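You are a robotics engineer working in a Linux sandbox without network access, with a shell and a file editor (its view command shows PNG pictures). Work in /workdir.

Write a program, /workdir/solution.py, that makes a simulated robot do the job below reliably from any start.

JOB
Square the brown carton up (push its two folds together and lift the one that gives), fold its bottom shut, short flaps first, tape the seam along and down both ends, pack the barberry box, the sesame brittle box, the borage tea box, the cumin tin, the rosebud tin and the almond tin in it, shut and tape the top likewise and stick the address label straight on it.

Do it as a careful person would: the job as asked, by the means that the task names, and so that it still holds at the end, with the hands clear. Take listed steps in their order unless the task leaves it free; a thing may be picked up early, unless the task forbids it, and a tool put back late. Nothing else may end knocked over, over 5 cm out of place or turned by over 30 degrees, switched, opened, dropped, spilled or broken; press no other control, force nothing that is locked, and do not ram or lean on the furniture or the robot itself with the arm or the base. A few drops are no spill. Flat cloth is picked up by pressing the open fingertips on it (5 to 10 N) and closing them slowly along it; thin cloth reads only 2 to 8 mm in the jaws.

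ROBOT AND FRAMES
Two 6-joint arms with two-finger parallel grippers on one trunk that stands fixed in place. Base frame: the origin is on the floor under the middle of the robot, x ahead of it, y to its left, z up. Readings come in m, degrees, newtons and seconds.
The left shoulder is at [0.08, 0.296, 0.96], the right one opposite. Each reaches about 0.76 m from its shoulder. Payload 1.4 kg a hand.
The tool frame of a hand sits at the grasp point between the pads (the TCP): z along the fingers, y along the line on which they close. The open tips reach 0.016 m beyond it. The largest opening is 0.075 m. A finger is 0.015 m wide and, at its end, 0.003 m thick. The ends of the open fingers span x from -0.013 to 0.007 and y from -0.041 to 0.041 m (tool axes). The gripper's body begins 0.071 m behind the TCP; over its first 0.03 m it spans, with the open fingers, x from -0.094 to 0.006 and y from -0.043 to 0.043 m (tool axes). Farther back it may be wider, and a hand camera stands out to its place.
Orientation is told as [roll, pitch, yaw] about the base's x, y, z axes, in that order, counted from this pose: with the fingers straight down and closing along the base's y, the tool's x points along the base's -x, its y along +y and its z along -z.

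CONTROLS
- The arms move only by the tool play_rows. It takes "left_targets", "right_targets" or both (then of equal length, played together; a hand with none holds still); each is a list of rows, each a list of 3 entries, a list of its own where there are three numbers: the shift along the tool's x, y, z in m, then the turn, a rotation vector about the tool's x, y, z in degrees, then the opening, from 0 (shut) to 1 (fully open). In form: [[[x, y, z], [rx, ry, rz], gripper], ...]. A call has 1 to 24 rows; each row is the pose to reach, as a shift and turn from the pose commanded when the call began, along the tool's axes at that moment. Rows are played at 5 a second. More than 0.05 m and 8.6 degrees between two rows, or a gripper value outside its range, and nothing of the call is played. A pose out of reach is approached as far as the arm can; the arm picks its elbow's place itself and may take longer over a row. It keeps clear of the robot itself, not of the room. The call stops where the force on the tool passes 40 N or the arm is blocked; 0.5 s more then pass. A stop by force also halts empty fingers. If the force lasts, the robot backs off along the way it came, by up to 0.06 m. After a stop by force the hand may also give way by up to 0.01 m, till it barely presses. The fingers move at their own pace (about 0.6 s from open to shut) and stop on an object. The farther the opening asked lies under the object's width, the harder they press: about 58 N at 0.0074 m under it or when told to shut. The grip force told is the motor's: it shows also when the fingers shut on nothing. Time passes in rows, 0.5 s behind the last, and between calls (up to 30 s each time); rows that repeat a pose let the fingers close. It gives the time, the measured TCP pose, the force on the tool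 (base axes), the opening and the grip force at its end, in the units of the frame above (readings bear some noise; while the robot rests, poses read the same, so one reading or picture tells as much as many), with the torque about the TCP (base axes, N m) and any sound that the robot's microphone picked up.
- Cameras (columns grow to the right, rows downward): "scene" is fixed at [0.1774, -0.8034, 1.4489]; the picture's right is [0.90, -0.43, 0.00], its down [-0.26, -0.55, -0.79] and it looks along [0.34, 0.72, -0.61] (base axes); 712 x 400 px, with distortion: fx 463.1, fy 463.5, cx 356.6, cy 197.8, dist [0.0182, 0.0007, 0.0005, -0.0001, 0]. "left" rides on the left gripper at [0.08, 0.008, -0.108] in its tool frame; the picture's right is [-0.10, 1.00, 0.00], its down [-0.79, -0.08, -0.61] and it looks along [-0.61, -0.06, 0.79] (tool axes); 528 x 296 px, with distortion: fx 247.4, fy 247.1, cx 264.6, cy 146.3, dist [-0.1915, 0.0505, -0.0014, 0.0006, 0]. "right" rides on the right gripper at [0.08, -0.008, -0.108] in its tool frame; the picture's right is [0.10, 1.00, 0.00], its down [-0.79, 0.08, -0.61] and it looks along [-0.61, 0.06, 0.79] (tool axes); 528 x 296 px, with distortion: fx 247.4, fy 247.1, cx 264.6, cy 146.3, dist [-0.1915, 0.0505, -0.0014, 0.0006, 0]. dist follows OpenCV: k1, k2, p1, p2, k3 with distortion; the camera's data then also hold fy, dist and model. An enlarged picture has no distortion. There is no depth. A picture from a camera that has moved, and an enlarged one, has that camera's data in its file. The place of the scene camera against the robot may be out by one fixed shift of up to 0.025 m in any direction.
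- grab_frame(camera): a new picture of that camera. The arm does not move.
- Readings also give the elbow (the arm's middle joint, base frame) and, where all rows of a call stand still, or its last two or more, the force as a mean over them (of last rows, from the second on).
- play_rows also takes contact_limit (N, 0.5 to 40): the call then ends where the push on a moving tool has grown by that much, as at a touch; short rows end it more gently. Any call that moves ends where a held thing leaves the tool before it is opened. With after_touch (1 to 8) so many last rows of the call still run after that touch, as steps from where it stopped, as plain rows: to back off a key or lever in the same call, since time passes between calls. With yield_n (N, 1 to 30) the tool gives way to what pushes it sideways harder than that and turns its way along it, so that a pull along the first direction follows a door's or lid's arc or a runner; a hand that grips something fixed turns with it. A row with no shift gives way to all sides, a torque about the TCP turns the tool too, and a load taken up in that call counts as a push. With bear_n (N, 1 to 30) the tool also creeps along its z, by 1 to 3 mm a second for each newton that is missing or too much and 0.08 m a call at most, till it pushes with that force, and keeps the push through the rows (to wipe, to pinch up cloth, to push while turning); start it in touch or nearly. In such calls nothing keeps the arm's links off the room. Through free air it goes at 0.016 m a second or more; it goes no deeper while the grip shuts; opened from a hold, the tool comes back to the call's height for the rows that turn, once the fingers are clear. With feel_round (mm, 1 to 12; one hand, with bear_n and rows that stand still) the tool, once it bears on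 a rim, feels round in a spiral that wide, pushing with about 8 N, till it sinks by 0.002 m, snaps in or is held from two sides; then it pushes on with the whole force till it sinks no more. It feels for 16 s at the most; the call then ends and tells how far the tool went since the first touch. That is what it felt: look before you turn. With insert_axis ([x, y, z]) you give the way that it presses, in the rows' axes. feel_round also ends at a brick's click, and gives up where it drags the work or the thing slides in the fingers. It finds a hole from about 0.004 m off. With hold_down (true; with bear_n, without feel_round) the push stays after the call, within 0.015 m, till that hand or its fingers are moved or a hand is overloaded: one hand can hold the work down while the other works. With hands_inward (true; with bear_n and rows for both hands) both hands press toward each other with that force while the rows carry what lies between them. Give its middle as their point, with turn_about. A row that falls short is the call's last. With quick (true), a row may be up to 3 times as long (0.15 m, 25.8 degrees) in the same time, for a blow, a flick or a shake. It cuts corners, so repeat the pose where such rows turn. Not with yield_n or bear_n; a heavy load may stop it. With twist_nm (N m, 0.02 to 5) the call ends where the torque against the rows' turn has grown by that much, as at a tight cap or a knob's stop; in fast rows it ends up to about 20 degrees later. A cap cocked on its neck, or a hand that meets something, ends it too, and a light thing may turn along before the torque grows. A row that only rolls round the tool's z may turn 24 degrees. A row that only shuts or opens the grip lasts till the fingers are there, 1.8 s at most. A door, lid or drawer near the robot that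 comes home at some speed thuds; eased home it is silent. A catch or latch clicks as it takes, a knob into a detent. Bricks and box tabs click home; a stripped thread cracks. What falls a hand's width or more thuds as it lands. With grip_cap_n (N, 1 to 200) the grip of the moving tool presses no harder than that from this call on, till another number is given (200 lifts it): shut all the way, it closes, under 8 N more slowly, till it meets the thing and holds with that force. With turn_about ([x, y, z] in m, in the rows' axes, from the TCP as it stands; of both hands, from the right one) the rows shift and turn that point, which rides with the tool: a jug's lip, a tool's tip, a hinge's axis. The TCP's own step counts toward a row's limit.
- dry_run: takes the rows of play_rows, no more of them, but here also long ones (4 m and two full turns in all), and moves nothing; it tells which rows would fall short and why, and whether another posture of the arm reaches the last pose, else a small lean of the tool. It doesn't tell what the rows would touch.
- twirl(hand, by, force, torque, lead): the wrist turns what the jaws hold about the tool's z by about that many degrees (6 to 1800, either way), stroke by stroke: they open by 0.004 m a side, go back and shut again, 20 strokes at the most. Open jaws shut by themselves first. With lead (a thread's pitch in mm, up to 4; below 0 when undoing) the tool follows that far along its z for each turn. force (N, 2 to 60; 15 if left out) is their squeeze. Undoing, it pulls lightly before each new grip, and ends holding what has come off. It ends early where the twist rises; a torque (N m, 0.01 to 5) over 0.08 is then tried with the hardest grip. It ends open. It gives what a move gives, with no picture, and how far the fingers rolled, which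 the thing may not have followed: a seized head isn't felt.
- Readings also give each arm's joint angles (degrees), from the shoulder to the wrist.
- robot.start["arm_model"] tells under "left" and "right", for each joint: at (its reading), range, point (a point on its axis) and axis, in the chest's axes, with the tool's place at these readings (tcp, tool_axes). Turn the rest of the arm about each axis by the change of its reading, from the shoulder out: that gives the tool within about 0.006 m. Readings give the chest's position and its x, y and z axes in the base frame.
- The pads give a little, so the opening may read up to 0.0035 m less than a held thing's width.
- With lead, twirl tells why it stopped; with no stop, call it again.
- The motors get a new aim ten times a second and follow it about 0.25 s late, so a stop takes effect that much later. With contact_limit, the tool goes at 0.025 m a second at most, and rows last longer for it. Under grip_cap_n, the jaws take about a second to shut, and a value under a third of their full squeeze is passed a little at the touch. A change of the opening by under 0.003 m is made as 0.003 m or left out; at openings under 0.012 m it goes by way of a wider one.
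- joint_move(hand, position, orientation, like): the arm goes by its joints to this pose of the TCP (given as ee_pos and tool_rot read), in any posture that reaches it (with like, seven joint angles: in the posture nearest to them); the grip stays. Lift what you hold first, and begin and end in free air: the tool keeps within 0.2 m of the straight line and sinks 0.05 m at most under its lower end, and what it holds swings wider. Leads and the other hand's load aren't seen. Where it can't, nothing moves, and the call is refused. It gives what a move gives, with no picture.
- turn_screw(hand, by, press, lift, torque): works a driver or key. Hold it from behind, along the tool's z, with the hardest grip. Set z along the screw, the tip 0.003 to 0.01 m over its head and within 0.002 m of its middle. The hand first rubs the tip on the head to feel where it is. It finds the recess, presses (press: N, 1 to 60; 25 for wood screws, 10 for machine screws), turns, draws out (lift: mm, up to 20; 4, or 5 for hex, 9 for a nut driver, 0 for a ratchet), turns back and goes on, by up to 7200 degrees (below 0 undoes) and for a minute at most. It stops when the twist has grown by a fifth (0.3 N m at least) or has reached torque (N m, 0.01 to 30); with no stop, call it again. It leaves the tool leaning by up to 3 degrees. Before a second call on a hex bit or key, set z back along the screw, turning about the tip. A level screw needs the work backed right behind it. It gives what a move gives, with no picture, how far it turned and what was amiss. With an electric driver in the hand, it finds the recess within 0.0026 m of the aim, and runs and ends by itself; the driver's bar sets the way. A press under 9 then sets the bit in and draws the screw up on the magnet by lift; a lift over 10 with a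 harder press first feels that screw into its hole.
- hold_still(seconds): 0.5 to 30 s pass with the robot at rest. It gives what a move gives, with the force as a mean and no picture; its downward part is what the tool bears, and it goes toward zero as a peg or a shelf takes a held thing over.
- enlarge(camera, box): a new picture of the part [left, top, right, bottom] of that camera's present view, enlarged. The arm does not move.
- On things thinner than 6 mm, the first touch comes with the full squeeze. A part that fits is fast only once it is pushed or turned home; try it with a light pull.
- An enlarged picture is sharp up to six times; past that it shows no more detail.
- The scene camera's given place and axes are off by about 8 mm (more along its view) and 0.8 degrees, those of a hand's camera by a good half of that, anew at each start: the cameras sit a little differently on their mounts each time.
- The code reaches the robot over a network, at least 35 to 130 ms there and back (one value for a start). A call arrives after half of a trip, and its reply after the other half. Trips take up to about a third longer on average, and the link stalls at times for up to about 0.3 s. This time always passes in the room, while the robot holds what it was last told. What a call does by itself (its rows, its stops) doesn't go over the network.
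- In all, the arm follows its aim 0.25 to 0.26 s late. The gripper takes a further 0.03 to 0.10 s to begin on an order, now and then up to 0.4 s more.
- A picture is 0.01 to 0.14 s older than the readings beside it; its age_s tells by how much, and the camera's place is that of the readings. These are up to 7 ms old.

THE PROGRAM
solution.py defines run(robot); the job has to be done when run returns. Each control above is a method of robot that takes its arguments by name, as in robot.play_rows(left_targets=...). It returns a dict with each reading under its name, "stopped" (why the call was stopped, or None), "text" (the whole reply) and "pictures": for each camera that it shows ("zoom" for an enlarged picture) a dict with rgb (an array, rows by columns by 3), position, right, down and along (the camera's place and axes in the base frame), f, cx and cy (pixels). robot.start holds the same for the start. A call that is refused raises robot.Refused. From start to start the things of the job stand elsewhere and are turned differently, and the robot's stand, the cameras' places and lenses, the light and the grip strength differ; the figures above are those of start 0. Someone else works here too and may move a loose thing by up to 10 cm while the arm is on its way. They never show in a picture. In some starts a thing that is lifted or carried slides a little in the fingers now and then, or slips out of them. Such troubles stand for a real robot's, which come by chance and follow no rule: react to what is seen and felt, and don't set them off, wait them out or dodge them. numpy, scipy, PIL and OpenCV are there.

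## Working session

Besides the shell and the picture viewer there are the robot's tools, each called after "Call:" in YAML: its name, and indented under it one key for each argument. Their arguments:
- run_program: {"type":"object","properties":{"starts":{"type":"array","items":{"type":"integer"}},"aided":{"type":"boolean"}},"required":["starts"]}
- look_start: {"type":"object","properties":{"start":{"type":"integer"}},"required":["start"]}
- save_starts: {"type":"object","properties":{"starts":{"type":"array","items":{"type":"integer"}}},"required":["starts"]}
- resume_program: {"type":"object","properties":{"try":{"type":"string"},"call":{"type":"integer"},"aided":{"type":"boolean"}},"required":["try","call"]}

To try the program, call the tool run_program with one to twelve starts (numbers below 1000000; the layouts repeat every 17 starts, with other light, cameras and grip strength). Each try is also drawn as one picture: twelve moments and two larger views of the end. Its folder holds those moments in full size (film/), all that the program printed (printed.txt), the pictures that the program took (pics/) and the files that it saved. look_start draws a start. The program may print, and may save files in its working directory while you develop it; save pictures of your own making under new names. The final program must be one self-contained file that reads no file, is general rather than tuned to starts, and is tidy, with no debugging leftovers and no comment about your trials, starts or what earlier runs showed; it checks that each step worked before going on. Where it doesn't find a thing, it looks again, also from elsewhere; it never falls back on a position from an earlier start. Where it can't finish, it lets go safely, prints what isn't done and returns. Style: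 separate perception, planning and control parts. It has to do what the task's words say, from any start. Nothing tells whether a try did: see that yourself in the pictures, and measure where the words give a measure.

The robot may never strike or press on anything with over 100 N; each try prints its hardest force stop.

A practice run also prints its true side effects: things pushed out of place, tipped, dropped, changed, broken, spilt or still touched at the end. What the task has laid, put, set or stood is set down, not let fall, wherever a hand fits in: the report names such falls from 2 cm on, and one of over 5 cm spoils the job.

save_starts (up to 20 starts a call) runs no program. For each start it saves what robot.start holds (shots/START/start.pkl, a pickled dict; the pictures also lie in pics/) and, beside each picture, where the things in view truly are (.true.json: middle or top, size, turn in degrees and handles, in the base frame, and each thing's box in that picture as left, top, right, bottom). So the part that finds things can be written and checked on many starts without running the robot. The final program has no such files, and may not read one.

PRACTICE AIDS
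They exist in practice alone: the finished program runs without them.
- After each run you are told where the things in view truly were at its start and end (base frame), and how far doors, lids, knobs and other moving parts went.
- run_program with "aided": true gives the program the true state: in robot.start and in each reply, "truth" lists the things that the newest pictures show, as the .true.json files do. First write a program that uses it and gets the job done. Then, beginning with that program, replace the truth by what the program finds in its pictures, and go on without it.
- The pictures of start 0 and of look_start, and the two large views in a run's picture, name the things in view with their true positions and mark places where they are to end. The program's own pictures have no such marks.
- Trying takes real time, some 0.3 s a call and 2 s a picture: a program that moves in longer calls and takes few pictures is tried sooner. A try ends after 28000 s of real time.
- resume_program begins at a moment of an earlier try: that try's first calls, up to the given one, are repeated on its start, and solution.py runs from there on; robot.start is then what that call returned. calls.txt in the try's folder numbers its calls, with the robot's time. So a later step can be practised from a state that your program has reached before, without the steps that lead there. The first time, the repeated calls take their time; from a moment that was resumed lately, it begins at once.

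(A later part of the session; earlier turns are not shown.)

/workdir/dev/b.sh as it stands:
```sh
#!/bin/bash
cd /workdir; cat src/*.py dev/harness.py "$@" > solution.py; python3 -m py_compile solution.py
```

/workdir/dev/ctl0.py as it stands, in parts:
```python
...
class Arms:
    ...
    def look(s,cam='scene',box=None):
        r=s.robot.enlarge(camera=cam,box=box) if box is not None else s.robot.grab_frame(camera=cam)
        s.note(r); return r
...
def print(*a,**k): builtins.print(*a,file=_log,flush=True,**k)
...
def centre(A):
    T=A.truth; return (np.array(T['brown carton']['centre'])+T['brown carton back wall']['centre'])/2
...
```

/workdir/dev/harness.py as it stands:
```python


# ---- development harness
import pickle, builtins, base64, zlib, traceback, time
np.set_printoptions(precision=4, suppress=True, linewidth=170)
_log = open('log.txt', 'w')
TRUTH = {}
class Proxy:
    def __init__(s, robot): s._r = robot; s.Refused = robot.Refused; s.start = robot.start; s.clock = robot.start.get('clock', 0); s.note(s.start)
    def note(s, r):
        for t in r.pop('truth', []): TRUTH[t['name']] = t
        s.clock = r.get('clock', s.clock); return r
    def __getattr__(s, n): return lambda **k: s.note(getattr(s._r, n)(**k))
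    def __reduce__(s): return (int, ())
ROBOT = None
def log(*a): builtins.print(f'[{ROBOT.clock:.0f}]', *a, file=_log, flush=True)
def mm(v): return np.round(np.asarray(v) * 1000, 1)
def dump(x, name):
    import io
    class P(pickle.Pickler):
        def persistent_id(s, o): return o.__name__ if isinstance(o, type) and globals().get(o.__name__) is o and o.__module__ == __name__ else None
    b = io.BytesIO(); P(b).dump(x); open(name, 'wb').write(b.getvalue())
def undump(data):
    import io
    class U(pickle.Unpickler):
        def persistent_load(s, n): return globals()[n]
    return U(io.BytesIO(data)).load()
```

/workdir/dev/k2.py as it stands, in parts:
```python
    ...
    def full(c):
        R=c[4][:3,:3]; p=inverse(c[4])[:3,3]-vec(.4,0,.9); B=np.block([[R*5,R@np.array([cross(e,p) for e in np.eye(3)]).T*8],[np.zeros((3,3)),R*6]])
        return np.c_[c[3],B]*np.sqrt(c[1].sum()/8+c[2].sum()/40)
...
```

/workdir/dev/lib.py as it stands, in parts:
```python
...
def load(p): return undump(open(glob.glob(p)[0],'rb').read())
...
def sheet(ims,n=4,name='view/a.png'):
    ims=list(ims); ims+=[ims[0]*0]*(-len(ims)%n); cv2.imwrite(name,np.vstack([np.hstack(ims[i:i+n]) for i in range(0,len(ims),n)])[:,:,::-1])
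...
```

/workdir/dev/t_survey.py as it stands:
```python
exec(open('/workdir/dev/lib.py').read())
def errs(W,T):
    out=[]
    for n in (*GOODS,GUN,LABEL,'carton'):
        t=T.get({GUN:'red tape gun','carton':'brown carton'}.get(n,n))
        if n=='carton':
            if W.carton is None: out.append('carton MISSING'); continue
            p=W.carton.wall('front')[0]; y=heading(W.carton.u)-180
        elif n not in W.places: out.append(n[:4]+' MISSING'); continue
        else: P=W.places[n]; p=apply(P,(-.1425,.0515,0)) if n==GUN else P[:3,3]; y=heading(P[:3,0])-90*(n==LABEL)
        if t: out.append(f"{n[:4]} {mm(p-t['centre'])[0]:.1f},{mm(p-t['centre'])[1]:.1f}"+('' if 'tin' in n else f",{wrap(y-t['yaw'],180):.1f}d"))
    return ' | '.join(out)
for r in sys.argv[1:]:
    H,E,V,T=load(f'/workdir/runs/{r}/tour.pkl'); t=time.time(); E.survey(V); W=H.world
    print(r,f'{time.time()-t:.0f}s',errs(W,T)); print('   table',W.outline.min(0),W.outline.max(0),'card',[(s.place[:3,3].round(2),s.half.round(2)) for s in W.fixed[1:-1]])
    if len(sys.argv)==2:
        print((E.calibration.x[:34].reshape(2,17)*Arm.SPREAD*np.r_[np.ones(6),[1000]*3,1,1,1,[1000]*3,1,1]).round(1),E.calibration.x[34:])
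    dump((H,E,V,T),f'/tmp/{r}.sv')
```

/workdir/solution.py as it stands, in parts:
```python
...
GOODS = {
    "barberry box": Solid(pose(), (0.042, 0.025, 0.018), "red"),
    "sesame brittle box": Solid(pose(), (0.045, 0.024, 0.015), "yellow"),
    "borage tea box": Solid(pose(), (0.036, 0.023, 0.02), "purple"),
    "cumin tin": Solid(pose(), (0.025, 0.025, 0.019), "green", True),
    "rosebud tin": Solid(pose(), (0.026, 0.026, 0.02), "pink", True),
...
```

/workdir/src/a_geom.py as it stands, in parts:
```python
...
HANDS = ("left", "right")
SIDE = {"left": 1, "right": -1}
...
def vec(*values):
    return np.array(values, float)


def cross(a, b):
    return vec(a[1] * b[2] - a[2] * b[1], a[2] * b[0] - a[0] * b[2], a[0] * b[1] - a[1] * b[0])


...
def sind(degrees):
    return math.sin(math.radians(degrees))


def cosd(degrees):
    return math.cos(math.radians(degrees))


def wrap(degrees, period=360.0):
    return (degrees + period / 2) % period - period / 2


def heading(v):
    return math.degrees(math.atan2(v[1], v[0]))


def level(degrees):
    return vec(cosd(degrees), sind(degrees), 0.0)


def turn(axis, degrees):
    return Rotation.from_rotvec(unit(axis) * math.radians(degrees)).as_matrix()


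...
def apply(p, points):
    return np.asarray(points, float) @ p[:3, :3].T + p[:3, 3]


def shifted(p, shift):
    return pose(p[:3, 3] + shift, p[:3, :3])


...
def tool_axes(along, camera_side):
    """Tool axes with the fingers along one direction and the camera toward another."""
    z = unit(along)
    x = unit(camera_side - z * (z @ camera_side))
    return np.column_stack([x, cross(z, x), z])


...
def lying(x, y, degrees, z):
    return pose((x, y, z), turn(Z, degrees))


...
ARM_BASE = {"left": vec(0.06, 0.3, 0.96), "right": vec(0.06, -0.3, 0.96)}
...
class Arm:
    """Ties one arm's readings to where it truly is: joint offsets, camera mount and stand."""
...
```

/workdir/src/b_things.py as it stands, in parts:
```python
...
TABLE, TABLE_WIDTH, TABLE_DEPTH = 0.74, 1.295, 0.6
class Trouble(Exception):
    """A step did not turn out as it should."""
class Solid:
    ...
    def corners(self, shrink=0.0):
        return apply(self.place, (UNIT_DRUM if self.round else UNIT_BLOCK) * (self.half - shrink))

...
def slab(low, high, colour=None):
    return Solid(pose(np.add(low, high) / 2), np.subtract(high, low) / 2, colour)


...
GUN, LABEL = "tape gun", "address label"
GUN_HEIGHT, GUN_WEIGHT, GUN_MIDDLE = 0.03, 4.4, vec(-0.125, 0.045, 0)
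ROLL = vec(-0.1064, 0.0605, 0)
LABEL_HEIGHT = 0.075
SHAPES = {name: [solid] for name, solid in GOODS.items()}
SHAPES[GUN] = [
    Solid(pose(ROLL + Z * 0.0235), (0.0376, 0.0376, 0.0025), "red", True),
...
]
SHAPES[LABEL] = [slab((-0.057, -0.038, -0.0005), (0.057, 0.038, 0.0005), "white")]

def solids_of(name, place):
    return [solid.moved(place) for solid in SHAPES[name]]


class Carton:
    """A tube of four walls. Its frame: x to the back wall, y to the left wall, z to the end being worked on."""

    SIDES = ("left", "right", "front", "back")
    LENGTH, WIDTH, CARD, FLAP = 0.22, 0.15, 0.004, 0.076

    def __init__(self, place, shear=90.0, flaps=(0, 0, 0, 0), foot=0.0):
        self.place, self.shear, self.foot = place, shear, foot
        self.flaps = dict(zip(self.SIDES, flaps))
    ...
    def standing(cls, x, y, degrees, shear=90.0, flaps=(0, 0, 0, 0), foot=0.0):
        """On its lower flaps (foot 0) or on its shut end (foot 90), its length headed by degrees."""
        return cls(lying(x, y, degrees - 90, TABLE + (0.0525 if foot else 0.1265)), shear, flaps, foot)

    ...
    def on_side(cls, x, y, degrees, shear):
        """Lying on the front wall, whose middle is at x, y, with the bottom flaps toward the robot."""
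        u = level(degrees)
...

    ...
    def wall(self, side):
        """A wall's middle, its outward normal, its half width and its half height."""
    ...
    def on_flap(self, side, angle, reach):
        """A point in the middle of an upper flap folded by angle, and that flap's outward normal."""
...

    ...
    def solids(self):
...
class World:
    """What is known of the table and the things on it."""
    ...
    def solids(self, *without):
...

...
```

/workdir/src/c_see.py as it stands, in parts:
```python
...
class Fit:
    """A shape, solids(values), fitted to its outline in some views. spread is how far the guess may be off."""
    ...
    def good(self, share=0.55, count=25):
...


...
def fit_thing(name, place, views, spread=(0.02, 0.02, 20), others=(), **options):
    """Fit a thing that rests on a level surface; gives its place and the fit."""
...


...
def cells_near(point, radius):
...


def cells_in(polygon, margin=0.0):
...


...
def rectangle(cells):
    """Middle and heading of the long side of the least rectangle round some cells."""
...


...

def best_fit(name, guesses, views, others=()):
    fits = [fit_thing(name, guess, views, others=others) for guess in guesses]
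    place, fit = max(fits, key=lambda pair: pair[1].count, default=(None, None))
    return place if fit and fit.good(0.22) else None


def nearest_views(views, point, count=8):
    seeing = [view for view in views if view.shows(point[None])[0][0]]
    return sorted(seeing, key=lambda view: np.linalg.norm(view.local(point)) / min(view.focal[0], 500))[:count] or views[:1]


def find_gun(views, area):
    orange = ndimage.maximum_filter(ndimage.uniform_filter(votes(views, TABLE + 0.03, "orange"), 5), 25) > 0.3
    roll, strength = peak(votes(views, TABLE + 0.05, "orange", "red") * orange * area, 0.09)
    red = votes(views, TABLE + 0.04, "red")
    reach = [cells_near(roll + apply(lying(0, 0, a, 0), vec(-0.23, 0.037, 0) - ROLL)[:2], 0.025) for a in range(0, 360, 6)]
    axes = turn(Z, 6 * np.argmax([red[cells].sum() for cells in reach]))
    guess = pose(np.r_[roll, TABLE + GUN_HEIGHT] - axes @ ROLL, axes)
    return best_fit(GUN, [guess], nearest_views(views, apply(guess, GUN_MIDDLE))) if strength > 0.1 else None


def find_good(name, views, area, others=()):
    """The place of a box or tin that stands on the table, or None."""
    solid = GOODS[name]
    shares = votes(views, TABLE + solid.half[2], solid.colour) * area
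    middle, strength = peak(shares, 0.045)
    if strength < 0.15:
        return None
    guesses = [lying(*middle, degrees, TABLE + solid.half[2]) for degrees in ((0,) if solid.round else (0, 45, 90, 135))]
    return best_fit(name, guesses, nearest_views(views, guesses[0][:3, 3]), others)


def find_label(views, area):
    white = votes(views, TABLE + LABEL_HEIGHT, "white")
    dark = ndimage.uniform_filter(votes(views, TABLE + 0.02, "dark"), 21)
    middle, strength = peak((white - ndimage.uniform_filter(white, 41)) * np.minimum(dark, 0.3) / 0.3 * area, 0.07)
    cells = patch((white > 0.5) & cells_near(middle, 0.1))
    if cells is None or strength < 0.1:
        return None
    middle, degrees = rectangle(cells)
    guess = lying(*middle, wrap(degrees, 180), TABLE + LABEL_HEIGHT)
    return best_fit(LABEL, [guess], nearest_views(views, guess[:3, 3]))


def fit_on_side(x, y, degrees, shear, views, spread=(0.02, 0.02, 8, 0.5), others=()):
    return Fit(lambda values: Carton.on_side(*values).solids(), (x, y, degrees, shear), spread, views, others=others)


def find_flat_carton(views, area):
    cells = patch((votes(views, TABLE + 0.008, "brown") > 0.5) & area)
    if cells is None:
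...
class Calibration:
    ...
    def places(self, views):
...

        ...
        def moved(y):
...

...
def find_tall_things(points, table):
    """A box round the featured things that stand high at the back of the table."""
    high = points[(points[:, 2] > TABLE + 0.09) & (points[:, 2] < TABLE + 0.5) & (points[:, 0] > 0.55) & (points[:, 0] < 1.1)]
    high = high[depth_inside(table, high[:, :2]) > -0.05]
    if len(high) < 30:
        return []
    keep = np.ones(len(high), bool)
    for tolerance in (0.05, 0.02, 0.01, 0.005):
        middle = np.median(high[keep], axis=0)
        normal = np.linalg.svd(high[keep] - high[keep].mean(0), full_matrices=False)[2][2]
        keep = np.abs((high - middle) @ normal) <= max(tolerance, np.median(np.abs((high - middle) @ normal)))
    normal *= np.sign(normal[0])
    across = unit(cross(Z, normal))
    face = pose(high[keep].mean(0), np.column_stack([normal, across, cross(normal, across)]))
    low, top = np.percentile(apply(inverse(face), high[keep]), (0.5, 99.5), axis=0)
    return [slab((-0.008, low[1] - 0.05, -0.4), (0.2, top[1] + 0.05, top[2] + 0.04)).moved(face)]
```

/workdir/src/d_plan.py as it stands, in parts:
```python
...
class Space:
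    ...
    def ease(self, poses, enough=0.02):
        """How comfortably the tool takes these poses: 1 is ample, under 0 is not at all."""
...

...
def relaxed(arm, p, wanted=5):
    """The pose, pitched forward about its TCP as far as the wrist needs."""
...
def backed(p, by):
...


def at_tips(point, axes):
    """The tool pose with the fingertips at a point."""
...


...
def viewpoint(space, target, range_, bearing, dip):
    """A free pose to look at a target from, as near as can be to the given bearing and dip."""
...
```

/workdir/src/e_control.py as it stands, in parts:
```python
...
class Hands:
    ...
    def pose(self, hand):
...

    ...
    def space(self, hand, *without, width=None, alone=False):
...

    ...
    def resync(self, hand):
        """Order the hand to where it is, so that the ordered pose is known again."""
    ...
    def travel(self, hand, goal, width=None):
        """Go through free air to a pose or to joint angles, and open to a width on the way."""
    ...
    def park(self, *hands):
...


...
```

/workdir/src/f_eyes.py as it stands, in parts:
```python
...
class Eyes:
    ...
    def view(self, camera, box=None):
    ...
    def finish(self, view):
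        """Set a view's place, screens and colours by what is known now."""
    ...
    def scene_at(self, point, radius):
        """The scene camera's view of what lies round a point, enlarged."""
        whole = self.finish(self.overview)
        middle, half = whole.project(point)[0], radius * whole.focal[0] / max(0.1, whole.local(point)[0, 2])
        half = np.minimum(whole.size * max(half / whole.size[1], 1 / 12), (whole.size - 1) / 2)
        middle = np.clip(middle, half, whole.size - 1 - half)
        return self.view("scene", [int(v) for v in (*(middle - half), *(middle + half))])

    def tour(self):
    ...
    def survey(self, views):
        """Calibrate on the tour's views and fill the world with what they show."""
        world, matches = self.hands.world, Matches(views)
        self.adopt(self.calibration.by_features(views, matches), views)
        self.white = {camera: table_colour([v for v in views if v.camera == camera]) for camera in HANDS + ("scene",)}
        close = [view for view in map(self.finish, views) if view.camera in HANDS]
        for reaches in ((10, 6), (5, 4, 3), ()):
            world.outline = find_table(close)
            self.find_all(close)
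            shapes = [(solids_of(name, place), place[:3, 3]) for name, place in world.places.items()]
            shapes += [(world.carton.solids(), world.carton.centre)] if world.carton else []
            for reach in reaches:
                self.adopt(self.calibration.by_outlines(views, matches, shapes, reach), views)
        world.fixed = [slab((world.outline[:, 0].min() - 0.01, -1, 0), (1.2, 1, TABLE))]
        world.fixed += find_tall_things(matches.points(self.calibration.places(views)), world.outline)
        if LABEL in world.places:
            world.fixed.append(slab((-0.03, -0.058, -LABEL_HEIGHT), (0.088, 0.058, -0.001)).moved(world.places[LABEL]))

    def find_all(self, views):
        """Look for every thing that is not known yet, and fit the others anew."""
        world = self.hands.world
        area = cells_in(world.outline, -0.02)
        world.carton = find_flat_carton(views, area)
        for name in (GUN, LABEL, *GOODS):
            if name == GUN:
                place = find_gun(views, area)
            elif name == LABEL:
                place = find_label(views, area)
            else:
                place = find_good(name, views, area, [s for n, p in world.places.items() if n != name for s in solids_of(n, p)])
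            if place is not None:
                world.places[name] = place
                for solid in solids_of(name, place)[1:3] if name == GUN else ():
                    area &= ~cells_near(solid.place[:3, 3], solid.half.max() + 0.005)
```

```bash
cd /workdir; cat >> dev/lib.py <<'EOF'
import json
def truth_of(n):
    T={}
    for f in sorted(glob.glob(f'/workdir/shots/{n}/pics/*.true.json')):
        d=json.load(open(f)); d=d if isinstance(d,list) else next(v for v in d.values() if isinstance(v,list))
        for t in d: T[t['name']]=t
    return T
EOF
cat > /tmp/m.py <<'EOF'
exec(open('/workdir/dev/lib.py').read())
for n in range(17):
    T=truth_of(n); g=lambda k:(' '.join(f'{x*1000:.0f}' for x in T[k]['centre'][:2])+f" {T[k]['yaw']:.0f}") if k in T else '-'
    print(n,'|'.join(g(k) for k in('brown carton','red tape gun','address label','carton leaflet')),'miss',[k[:4] for k in GOODS if k not in T],[k for k in T if 'table' in k])
print(T.keys())
EOF
python3 /tmp/m.py; ls shots | wc -l; ls runs/063_start2; head -c 1500 runs/063_start2/printed.txt
```

```text
0 444 68 -88|-|479 -459 -127|- miss [] []
1 505 25 -90|-|560 -490 -90|- miss [] []
2 473 71 -88|456 -258 8|517 -475 -52|- miss [] []
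3 387 19 -79|-|456 -532 -125|- miss [] []
4 376 88 -84|-|455 -415 -97|- miss [] []
5 435 19 -64|-|511 -507 -116|- miss [] []
6 -|-|560 -440 -90|- miss [] []
7 398 59 -85|-|409 -471 -84|- miss [] []
8 -|-|560 -390 -90|- miss [] []
9 447 -1 -76|-|501 -520 -61|- miss [] []
10 426 104 -123|-|574 -398 -104|- miss [] []
11 456 185 -84|445 -158 -6|395 -358 -90|- miss [] []
12 505 125 -90|518 -236 2|560 -390 -90|- miss [] []
13 398 84 -90|-|558 -449 -81|- miss [] []
14 405 -25 -90|-|460 -540 -90|- miss [] []
15 470 58 -90|-|483 -478 -63|- miss [] []
16 480 -32 -74|-|453 -553 -85|- miss [] []
dict_keys(['brown carton', 'barberry box', 'brown carton inside', 'sesame brittle box', 'borage tea box', 'cumin tin', 'rosebud tin', 'almond tin', 'address label', 'brown carton left bottom flap', 'brown carton front bottom flap', 'brown carton back bottom flap', 'brown carton left wall', 'brown carton back wall', 'brown carton left top flap', 'brown carton front top flap'])
17
calls.txt
film
film.png
log.txt
pics
printed.txt
solution.py
tour.pkl
```

```bash
cd /workdir; cat >> src/f_eyes.py <<'EOF'

    # Looking again as the work goes on

    def view_from(self, hand, point, range_=0.33, dip=55, swing=0):
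        """Take a hand to where it sees a point, and look."""
        bearing = heading(point - ARM_BASE[hand]) + swing
        self.hands.travel(hand, viewpoint(self.hands.space(hand), point, range_, bearing, dip))
        return self.view(hand)

    def spot(self, name, views):
        """Fit a loose thing where it was, or seek it anywhere in the views; whether it was found."""
        world = self.hands.world
        others = world.solids(name)[1:]
        if name in world.places:
            place, fit = fit_thing(name, world.places[name], views, (0.01, 0.01, 8), others, reaches=(0.012, 0.008, 0.005))
            if fit.good(0.7):
                world.places[name] = place
                return True
        place = find_thing(name, views, self.free_cells(name), others, 0.55)
        if place is not None:
            world.places[name] = place
        return place is not None

    def free_cells(self, name):
        """The cells of the table where a thing may be, which leaves out things of like colour."""
        world = self.hands.world
        area = cells_in(world.outline, -0.02)
        if name in GOODS and GUN in world.places:
            for solid in solids_of(GUN, world.places[GUN])[1:3]:
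                area &= ~cells_near(solid.place[:3, 3], solid.half.max() + 0.005)
        if name in GOODS and LABEL in world.places:
            area &= ~cells_near(apply(world.places[LABEL], X * 0.026), 0.08)
        return area

    def seek(self, name, hand):
        """Look for a thing from more and more places."""
        views = []
        last = self.hands.world.places.get(name, pose((0.42, 0.3 * SIDE[hand], TABLE)))
        middle = vec(*apply(last, GUN_MIDDLE * (name == GUN))[:2], TABLE)
        for who, point, range_, swing in ((hand, middle, 0.3, 0), (hand, middle, 0.36, 40), (hand, middle, 0.36, -40),
                                          (hand, vec(0.45, 0.1 * SIDE[hand], TABLE), 0.4, 0),
                                          (hand, vec(0.45, 0.45 * SIDE[hand], TABLE), 0.4, 0)):
            views.append(self.view_from(who, point, range_, 65, swing))
            if self.spot(name, views):
                return
        raise Trouble(f"the {name} is not to be seen")

    def fit_carton(self, shape, guess, spread, views):
        """Fit the carton as shape(*values) gives it, from the guess or from places round it."""
        world = self.hands.world
        others = world.solids("carton")[1:]
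        best = None
        for step in ((0, 0), (0.04, 0), (-0.04, 0), (0, 0.04), (0, -0.04), (0.07, 0.07), (0.07, -0.07), (-0.07, 0.07), (-0.07, -0.07)):
            start = np.array(guess, float)
            start[:2] += step
            fit = Fit(lambda values: shape(*values).solids(), start, spread, views, (0.04, 0.025, 0.015, 0.008, 0.005), others)
            best = fit if best is None or fit.count > best.count else best
            if best.good(0.7):
                break
        if not best.good(0.5):
            raise Trouble("the carton is not as it should be")
        world.carton = shape(*best.values)
        return best

    def views_of_carton(self, *hands, range_=0.36):
        return [self.view_from(hand, self.hands.world.carton.centre, range_) for hand in hands]

    def carton_on_side(self, views, shear=None, doubt=0.5):
        carton = self.hands.world.carton
        guess = (*carton.wall("front")[0][:2], heading(carton.u), shear or carton.shear)
        return self.fit_carton(Carton.on_side, guess, (0.03, 0.03, 10, doubt), views)

    def carton_standing(self, views, shear=0.1, flaps=(0.1, 0.1, 0.1, 0.1), spread=(0.03, 0.03, 10)):
        """shear and flaps tell by how many degrees these may differ from what is known."""
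        carton = self.hands.world.carton
        guess = (*carton.centre[:2], heading(carton.u), carton.shear, *carton.flaps.values())
        return self.fit_carton(lambda x, y, degrees, angle, *angles: Carton.standing(x, y, degrees, angle, angles, carton.foot),
                               guess, (*spread, shear, *flaps), views)
EOF
python3 - <<'EOF'
s=open('/workdir/src/f_eyes.py').read()
a=s.index('        area = cells_in(world.outline, -0.02)\n        world.carton'); b=s.index('    # Looking again')
s=s[:a]+'''        world.carton = find_flat_carton(views, self.free_cells("carton"))
        for name in (GUN, LABEL, *GOODS):
            place = find_thing(name, views, self.free_cells(name), world.solids(name, "carton")[2:], 0.22)
            if place is not None:
                world.places[name] = place

'''+s[b:]
s=s.replace('''        if LABEL in world.places:
            world.fixed.append(slab((-0.03, -0.058, -LABEL_HEIGHT), (0.088, 0.058, -0.001)).moved(world.places[LABEL]))
''','')
open('/workdir/src/f_eyes.py','w').write(s)
s=open('/workdir/src/b_things.py').read()
s=s.replace('''0.0005), "white")]''','''0.0005), "white"), FEEDER]''').replace('LABEL_HEIGHT = 0.075\n','LABEL_HEIGHT = 0.075\nFEEDER = slab((-0.033, -0.06, -LABEL_HEIGHT), (0.086, 0.06, -0.003))\n')
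open('/workdir/src/b_things.py','w').write(s)
s=open('/workdir/src/c_see.py').read()
a=s.index('def best_fit'); b=s.index('def nearest_views')
s=s[:a]+s[b:]
s=s.replace('def find_gun(','def guess_gun(').replace('def find_label(','def guess_label(').replace('''def find_good(name, views, area, others=()):
    """The place of a box or tin that stands on the table, or None."""
''','''def guess_good(name, views, area):
''')
s=s.replace("    return best_fit(GUN, [guess], nearest_views(views, apply(guess, GUN_MIDDLE))) if strength > 0.1 else None","    return [guess] if strength > 0.1 else []")
s=s.replace('''        return None
    guesses = [lying(*middle, degrees, TABLE + solid.half[2]) for degrees in ((0,) if solid.round else (0, 45, 90, 135))]
    return best_fit(name, guesses, nearest_views(views, guesses[0][:3, 3]), others)
''','''        return []
    return [lying(*middle, degrees, TABLE + solid.half[2]) for degrees in ((0,) if solid.round else (0, 45, 90, 135))]
''')
s=s.replace('''strength < 0.1:
        return None
    middle, degrees = rectangle(cells)
    guess = lying(*middle, wrap(degrees, 180), TABLE + LABEL_HEIGHT)
    return best_fit(LABEL, [guess], nearest_views(views, guess[:3, 3]))
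''','''strength < 0.1:
        return []
    middle, degrees = rectangle(cells)
    return [lying(*middle, wrap(degrees, 180), TABLE + LABEL_HEIGHT)]


def find_thing(name, views, area, others, share):
    """The place of a loose thing of which at least that share of the outline is seen, or None."""
    guesses = guess_gun(views, area) if name == GUN else guess_label(views, area) if name == LABEL else guess_good(name, views, area)
    fits = [fit_thing(name, guess, nearest_views(views, middle_of(name, guess)), others=others) for guess in guesses]
    place, fit = max(fits, key=lambda pair: pair[1].count, default=(None, None))
    return place if fit and fit.good(share) else None
''')
open('/workdir/src/c_see.py','w').write(s)
s=open('/workdir/src/b_things.py').read()
s=s.replace('''class Carton:''','''def middle_of(name, place):
    return apply(place, GUN_MIDDLE) if name == GUN else place[:3, 3]


class Carton:''')
open('/workdir/src/b_things.py','w').write(s)
s=open('/workdir/src/f_eyes.py').read()
s=s.replace("vec(*apply(last, GUN_MIDDLE * (name == GUN))[:2], TABLE)","vec(*middle_of(name, last)[:2], TABLE)")
open('/workdir/src/f_eyes.py','w').write(s)
EOF
mv src/e_control.py src/f_control.py; mv src/f_eyes.py src/g_eyes.py
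cat > src/e_moves.py <<'EOF'


# ======================================================================================
# Planning: the hands' poses for each piece of work
# ======================================================================================

def leaning(camera_side, *leans):
    """Fingers down, then the hand's top tipped toward each (direction, degrees) in turn."""
    axes = tool_axes(-Z, camera_side)
    for direction, degrees in leans:
        axes = turn(cross(Z, direction), degrees) @ axes
    return axes


def between(a, b, count):
    """The shares of the way from a to b, without a itself."""
    return [a + (b - a) * (k + 1) / count for k in range(count)]


# Boxes and tins

def good_grip(name, spin, tilt, offset=0.0, depth=0.024):
    """A tool pose in a good's frame; a positive tilt raises the camera's side."""
    side = level(spin)
    return at_tips(side * offset + Z * (GOODS[name].half[2] - depth), leaning(side, (-side, tilt)))


def spins_of(name):
    return range(0, 360, 20 if GOODS[name].round else 180)


def width_of(name):
    return 2 * GOODS[name].half[1] if name in GOODS else 0.022


def way_in(arm, p, by=0.075):
    """Poses from clear above a grip down to it."""
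    return [relaxed(arm, shifted(backed(p, by * 0.4), Z * by * 0.6)), relaxed(arm, shifted(backed(p, by * 0.2), Z * by * 0.3), 2), p]


# The flat carton

def fold_pushers(carton, leans, pitches, angle=0.0, spare=0.0):
    """Shut hands at the two folds of a carton on its side, opened by an angle."""
    u, front = carton.u, vec(*carton.wall("front")[0][:2], TABLE)
    points = {"left": front + u * (0.115 + spare) + Z * 0.005,
              "right": front - u * (0.115 + spare + Carton.WIDTH * cosd(angle)) + Z * max(0.008, Carton.WIDTH * sind(angle) + 0.003)}
    return {hand: at_tips(points[hand], leaning(carton.up, (carton.up, pitches[hand]), (SIDE[hand] * u, leans[hand]))) for hand in HANDS}


def lifting_grip(carton, dip):
    """The right hand on the upper bottom flap of a carton on its side."""
    away = -carton.up
    axes = tool_axes((away * cosd(dip) - Z * sind(dip)) * cosd(30) + carton.u * sind(30), -carton.u)
    return pose(carton.on_flap("back", 0, 0.042)[0] - Z * 0.012, axes)


def standing_up(carton):
    """The way of the lifting grip that stands the tube on its other end."""
    away, start = -carton.up, lifting_grip(carton, 28)[:3, 3]
    return [pose(vec(*start[:2], TABLE + z) + away * far, lifting_grip(carton, dip)[:3, :3])
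            for far, z, dip in ((0, 0.195, 60), (0, 0.245, 85), (0.05, 0.25, 92), (0.1, 0.25, 92), (0.135, 0.238, 90), (0.13, 0.234, 90))]


# Flaps

def short_pinch(carton, hand):
    """A hand with its fingers round the short flap on its own side."""
    return pose(carton.on_flap(hand, 0, 0.066)[0] - carton.w * 0.008, leaning(-carton.w, (-carton.w, 32)))


def on_outer_face(carton, side, angle, reach, along, axes, width):
    """The pose whose outer fingertip is on a flap's outer face, that point, and the face's normal."""
    point, normal = carton.on_flap(side, angle, reach)
    point = point + along + normal * Carton.CARD / 2
    outer = axes[:, 1] * np.sign(axes[:, 1] @ carton.wall(side)[1])
    return at_tips(point - outer * max(width / 2, 0.002), axes), point, normal


def short_fold(carton, hand, angle, width):
    lean, pitch = np.interp(angle, (0, 12, 30, 70, 130), (0, -5, 8, 14, 8)), np.interp(angle, (20, 80), (32, 21))
    return on_outer_face(carton, hand, angle, 0.053, 0, leaning(-carton.v, (-carton.v, pitch), (SIDE[hand] * carton.u, lean)), width)


def back_hold(carton, angle=0, lean=0, width=0.0, pitch=50):
    """The left hand on the left end of the back flap."""
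    axes = leaning(carton.u, (carton.u, pitch), (carton.v, lean))
    return on_outer_face(carton, "back", angle, 0.051, carton.u * 0.085, axes, width)
EOF
cat > /tmp/m.py <<'EOF'
exec(open('/workdir/dev/lib.py').read())
import copy
for r in ['062_start13','063_start2','063_start5','063_start9','063_start10','063_start11','063_start31']:
    H,E,V,T=load(f'/tmp/{r}.sv'); W=H.world; W.fixed=W.fixed[:2]; E.overview=None
    dump((H,E),f'/workdir/dev/w{r.split("start")[1]}.pkl')
    c=W.carton; f=c.wall('front')[0]
    S={h:H.space(h,'carton',*GOODS,width=0,alone=True) for h in HANDS}
    def e(c,l,p,sp): 
        P=fold_pushers(c,dict(left=38,right=l),dict(left=0,right=p),0,sp); return S['right'].ease([shifted(P['right'],Z*.02)],.01)
    print(r,f[:2].round(3),round(heading(c.u)),[[round(e(c,l,p,.012),1) for p in(0,20,35)] for l in(5,18,30)],
      'y', [next((round(y,2) for y in np.arange(-.04,.3,.01) if e(Carton.on_side(.45,y,90,2),30,p,.012)>.9),None) for p in (0,20)])
H=load('/workdir/dev/w13.pkl')[0]; H.arms={h:Arm(h) for h in HANDS}; H.world.places={}
for x in (.41,.43,.45,.47):
  o=[]
  for y in (0,.05,.1,.15,.2):
    c=Carton.on_side(x,y,90,53); S=H.space('right','carton',alone=True); g=lifting_grip(c,28)
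    o.append([round(S.ease(p),1) for p in ([shifted(g,c.up*.04+Z*.012),g],standing_up(c))])
  print(x,o)
EOF
python3 /tmp/m.py
```

```text
062_start13 [0.406 0.083] 89 [[1.0, 1.0, 1.0], [1.0, 1.0, 1.0], [1.0, 1.0, 1.0]] y [np.float64(0.11), np.float64(0.09)]
063_start2 [0.466 0.068] 92 [[np.float64(-1.8), np.float64(-1.9), np.float64(-1.9)], [np.float64(-1.8), np.float64(-1.9), np.float64(-1.9)], [np.float64(-1.9), np.float64(-2.0), np.float64(-2.0)]] y [np.float64(0.13), np.float64(-0.04)]
063_start5 [0.433 0.021] 116 [[-2.2, 1.0, 1.0], [-4.2, 1.0, np.float64(0.9)], [-6.3, 1.0, np.float64(0.2)]] y [np.float64(0.06), np.float64(0.05)]
063_start9 [0.447 0.003] 105 [[np.float64(-0.8), np.float64(-0.3), np.float64(0.2)], [np.float64(-0.9), np.float64(-0.5), np.float64(0.0)], [-1.4, np.float64(-0.6), np.float64(-0.1)]] y [np.float64(0.01), np.float64(0.0)]
063_start10 [0.423 0.108] 57 [[np.float64(0.1), np.float64(-3.2), np.float64(-4.7)], [np.float64(-1.5), np.float64(-4.3), np.float64(-5.3)], [np.float64(-2.7), np.float64(-5.3), np.float64(-5.9)]] y [np.float64(0.02), np.float64(-0.04)]
063_start11 [0.454 0.188] 96 [[np.float64(-0.1), np.float64(-0.4), np.float64(-0.3)], [np.float64(-0.4), np.float64(-0.8), np.float64(-0.6)], [np.float64(-0.8), np.float64(-1.1), np.float64(-1.1)]] y [np.float64(0.23), np.float64(0.22)]
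063_start31 [ 0.411 -0.03 ] 89 [[np.float64(0.9), 1.0, 1.0], [np.float64(0.2), np.float64(1.0), 1.0], [np.float64(-0.3), np.float64(0.5), np.float64(0.9)]] y [np.float64(0.0), np.float64(0.0)]
0.41 [[np.float64(-0.4), 1.0], [np.float64(-0.4), 1.0], [np.float64(-0.4), 1.0], [np.float64(-0.4), -0.8], [np.float64(-0.4), -3.5]]
0.43 [[np.float64(-0.0), 1.0], [np.float64(-0.0), 1.0], [np.float64(-0.0), 0.0], [np.float64(-0.0), -2.3], [np.float64(-0.0), -4.9]]
0.45 [[np.float64(0.5), np.float64(0.7)], [np.float64(1.0), np.float64(0.2)], [np.float64(1.0), -1.5], [np.float64(1.0), -3.7], [np.float64(1.0), -6.3]]
0.47 [[np.float64(0.8), np.float64(-0.5)], [1.0, -1.4], [1.0, -3.1], [1.0, -5.3], [1.0, -7.7]]
```

```bash
cd /workdir; cat >> dev/lib.py <<'EOF'
PAL=dict(red=(220,30,30),pink=(255,140,200),purple=(150,0,200),blue=(0,80,255),green=(0,160,0),yellow=(230,200,0),orange=(255,130,0),brown=(170,120,60),white=(255,255,255))
def topmap(W,extra=(),balls=(),text='',k=330):
    im=np.full((int(.75*k),int(1.5*k),3),60,np.uint8); f=lambda p:np.column_stack([(.75-p[:,1])*k,(.85-p[:,0])*k]).astype(np.int32)
    cv2.fillConvexPoly(im,f(W.outline),(200,200,180))
    for s in W.solids()[1:]:
        C=s.corners()
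        if s.half.max()>.2: C=C[[0,2]] if 0 else C
        cv2.fillConvexPoly(im,cv2.convexHull(f(C)),PAL.get(s.colour,(110,110,110)))
    for s in extra: cv2.polylines(im,[cv2.convexHull(f(s.corners()))],True,(0,0,0))
    for B in balls:
        for p in f(B): cv2.circle(im,tuple(p.tolist()),1,(0,90,200),-1)
    for p in f(np.array([(.44,0),*[b[:2] for b in ARM_BASE.values()]])): cv2.drawMarker(im,tuple(p.tolist()),(0,0,0),0,8)
    cv2.putText(im,text,(3,14),0,.5,(255,255,0),1); return im
np.set_printoptions(legacy='1.25')
EOF
cat > /tmp/m.py <<'EOF'
exec(open('/workdir/dev/lib.py').read())
sheet([topmap(load(f'/workdir/dev/w{n}.pkl')[0].world,text=str(n),k=300) for n in(13,2,5,9,10,11,31)],3)
EOF
python3 /tmp/m.py
```

```text
(no output)
```

View /workdir/view/a.png

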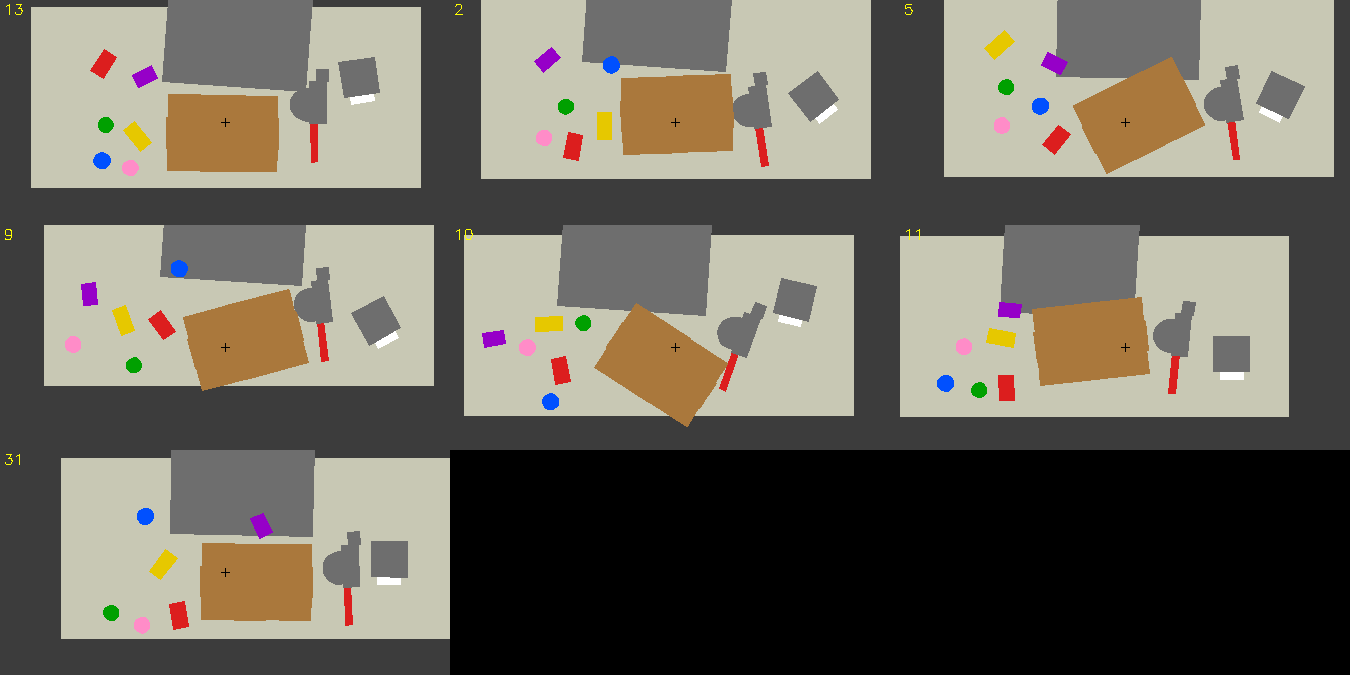

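```bash
cd /workdir; df -h . | tail -1; du -sh runs; cat >> dev/harness.py <<'EOF'
def tname(n): return {GUN:'red tape gun','carton':'brown carton'}.get(n,n)
def errs(W,T,names=None):
    out=[]
    for n in names or (*GOODS,GUN,LABEL,'carton'):
        t=T.get(tname(n))
        if n=='carton':
            if W.carton is None: out.append('carton MISSING'); continue
            p=W.carton.wall('front')[0]; y=heading(W.carton.u)-180
        elif n not in W.places: out.append(n[:4]+' MISSING'); continue
        else: P=W.places[n]; p=apply(P,(-.1425,.0515,0)) if n==GUN else P[:3,3]; y=heading(P[:3,0])-90*(n==LABEL)
        if t: out.append(f"{n[:4]} {mm(p-t['centre'])[0]:.0f},{mm(p-t['centre'])[1]:.0f}"+('' if 'tin' in n else f",{wrap(y-t['yaw'],180):.1f}d"))
    return ' | '.join(out)
def slim(E):
    v=E.overview; v.rgb=v.rgb[:0].reshape(0,v.rgb.shape[1],3); v.open=None; v.classes=0
EOF
python3 - <<'EOF'
s=open('/workdir/src/g_eyes.py').read()
s=s.replace("whole = self.finish(self.overview)\n","whole = self.overview\n        whole.place = self.calibration.place(whole)\n")
open('/workdir/src/g_eyes.py','w').write(s)
s=open('/workdir/dev/t_survey.py').read(); a=s.index('def errs'); b=s.index('for r in sys'); open('/workdir/dev/t_survey.py','w').write(s[:a]+s[b:])
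EOF
cat > dev/x_tour.py <<'EOF'
def run(robot):
    global ROBOT; ROBOT=robot=Proxy(robot)
    H=Hands(robot,World()); E=Eyes(H)
    try:
        for h in HANDS: H.resync(h)
        H.park(*HANDS); V=E.tour(); dump((H,E,V,TRUTH),'tour.pkl'); t=time.time(); E.survey(V); log(round(time.time()-t),errs(H.world,TRUTH))
        slim(E); dump((H,E,TRUTH),'w.pkl')
    except Trouble: log(traceback.format_exc())
EOF
dev/b.sh dev/x_tour.py; python3 dev/t_survey.py 062_start13 | head -1
```

```text
/dev/vda        252G  2.7G   79G   4% /
767M	runs
062_start13 20s barb 10,0,1.0d | sesa 8,-0,0.3d | bora 8,0,-2.1d | cumi 9,1 | rose 8,-0 | almo 9,1 | tape 8,-2,1.3d | addr 7,-3,-0.2d | cart 8,-1,-0.6d
```

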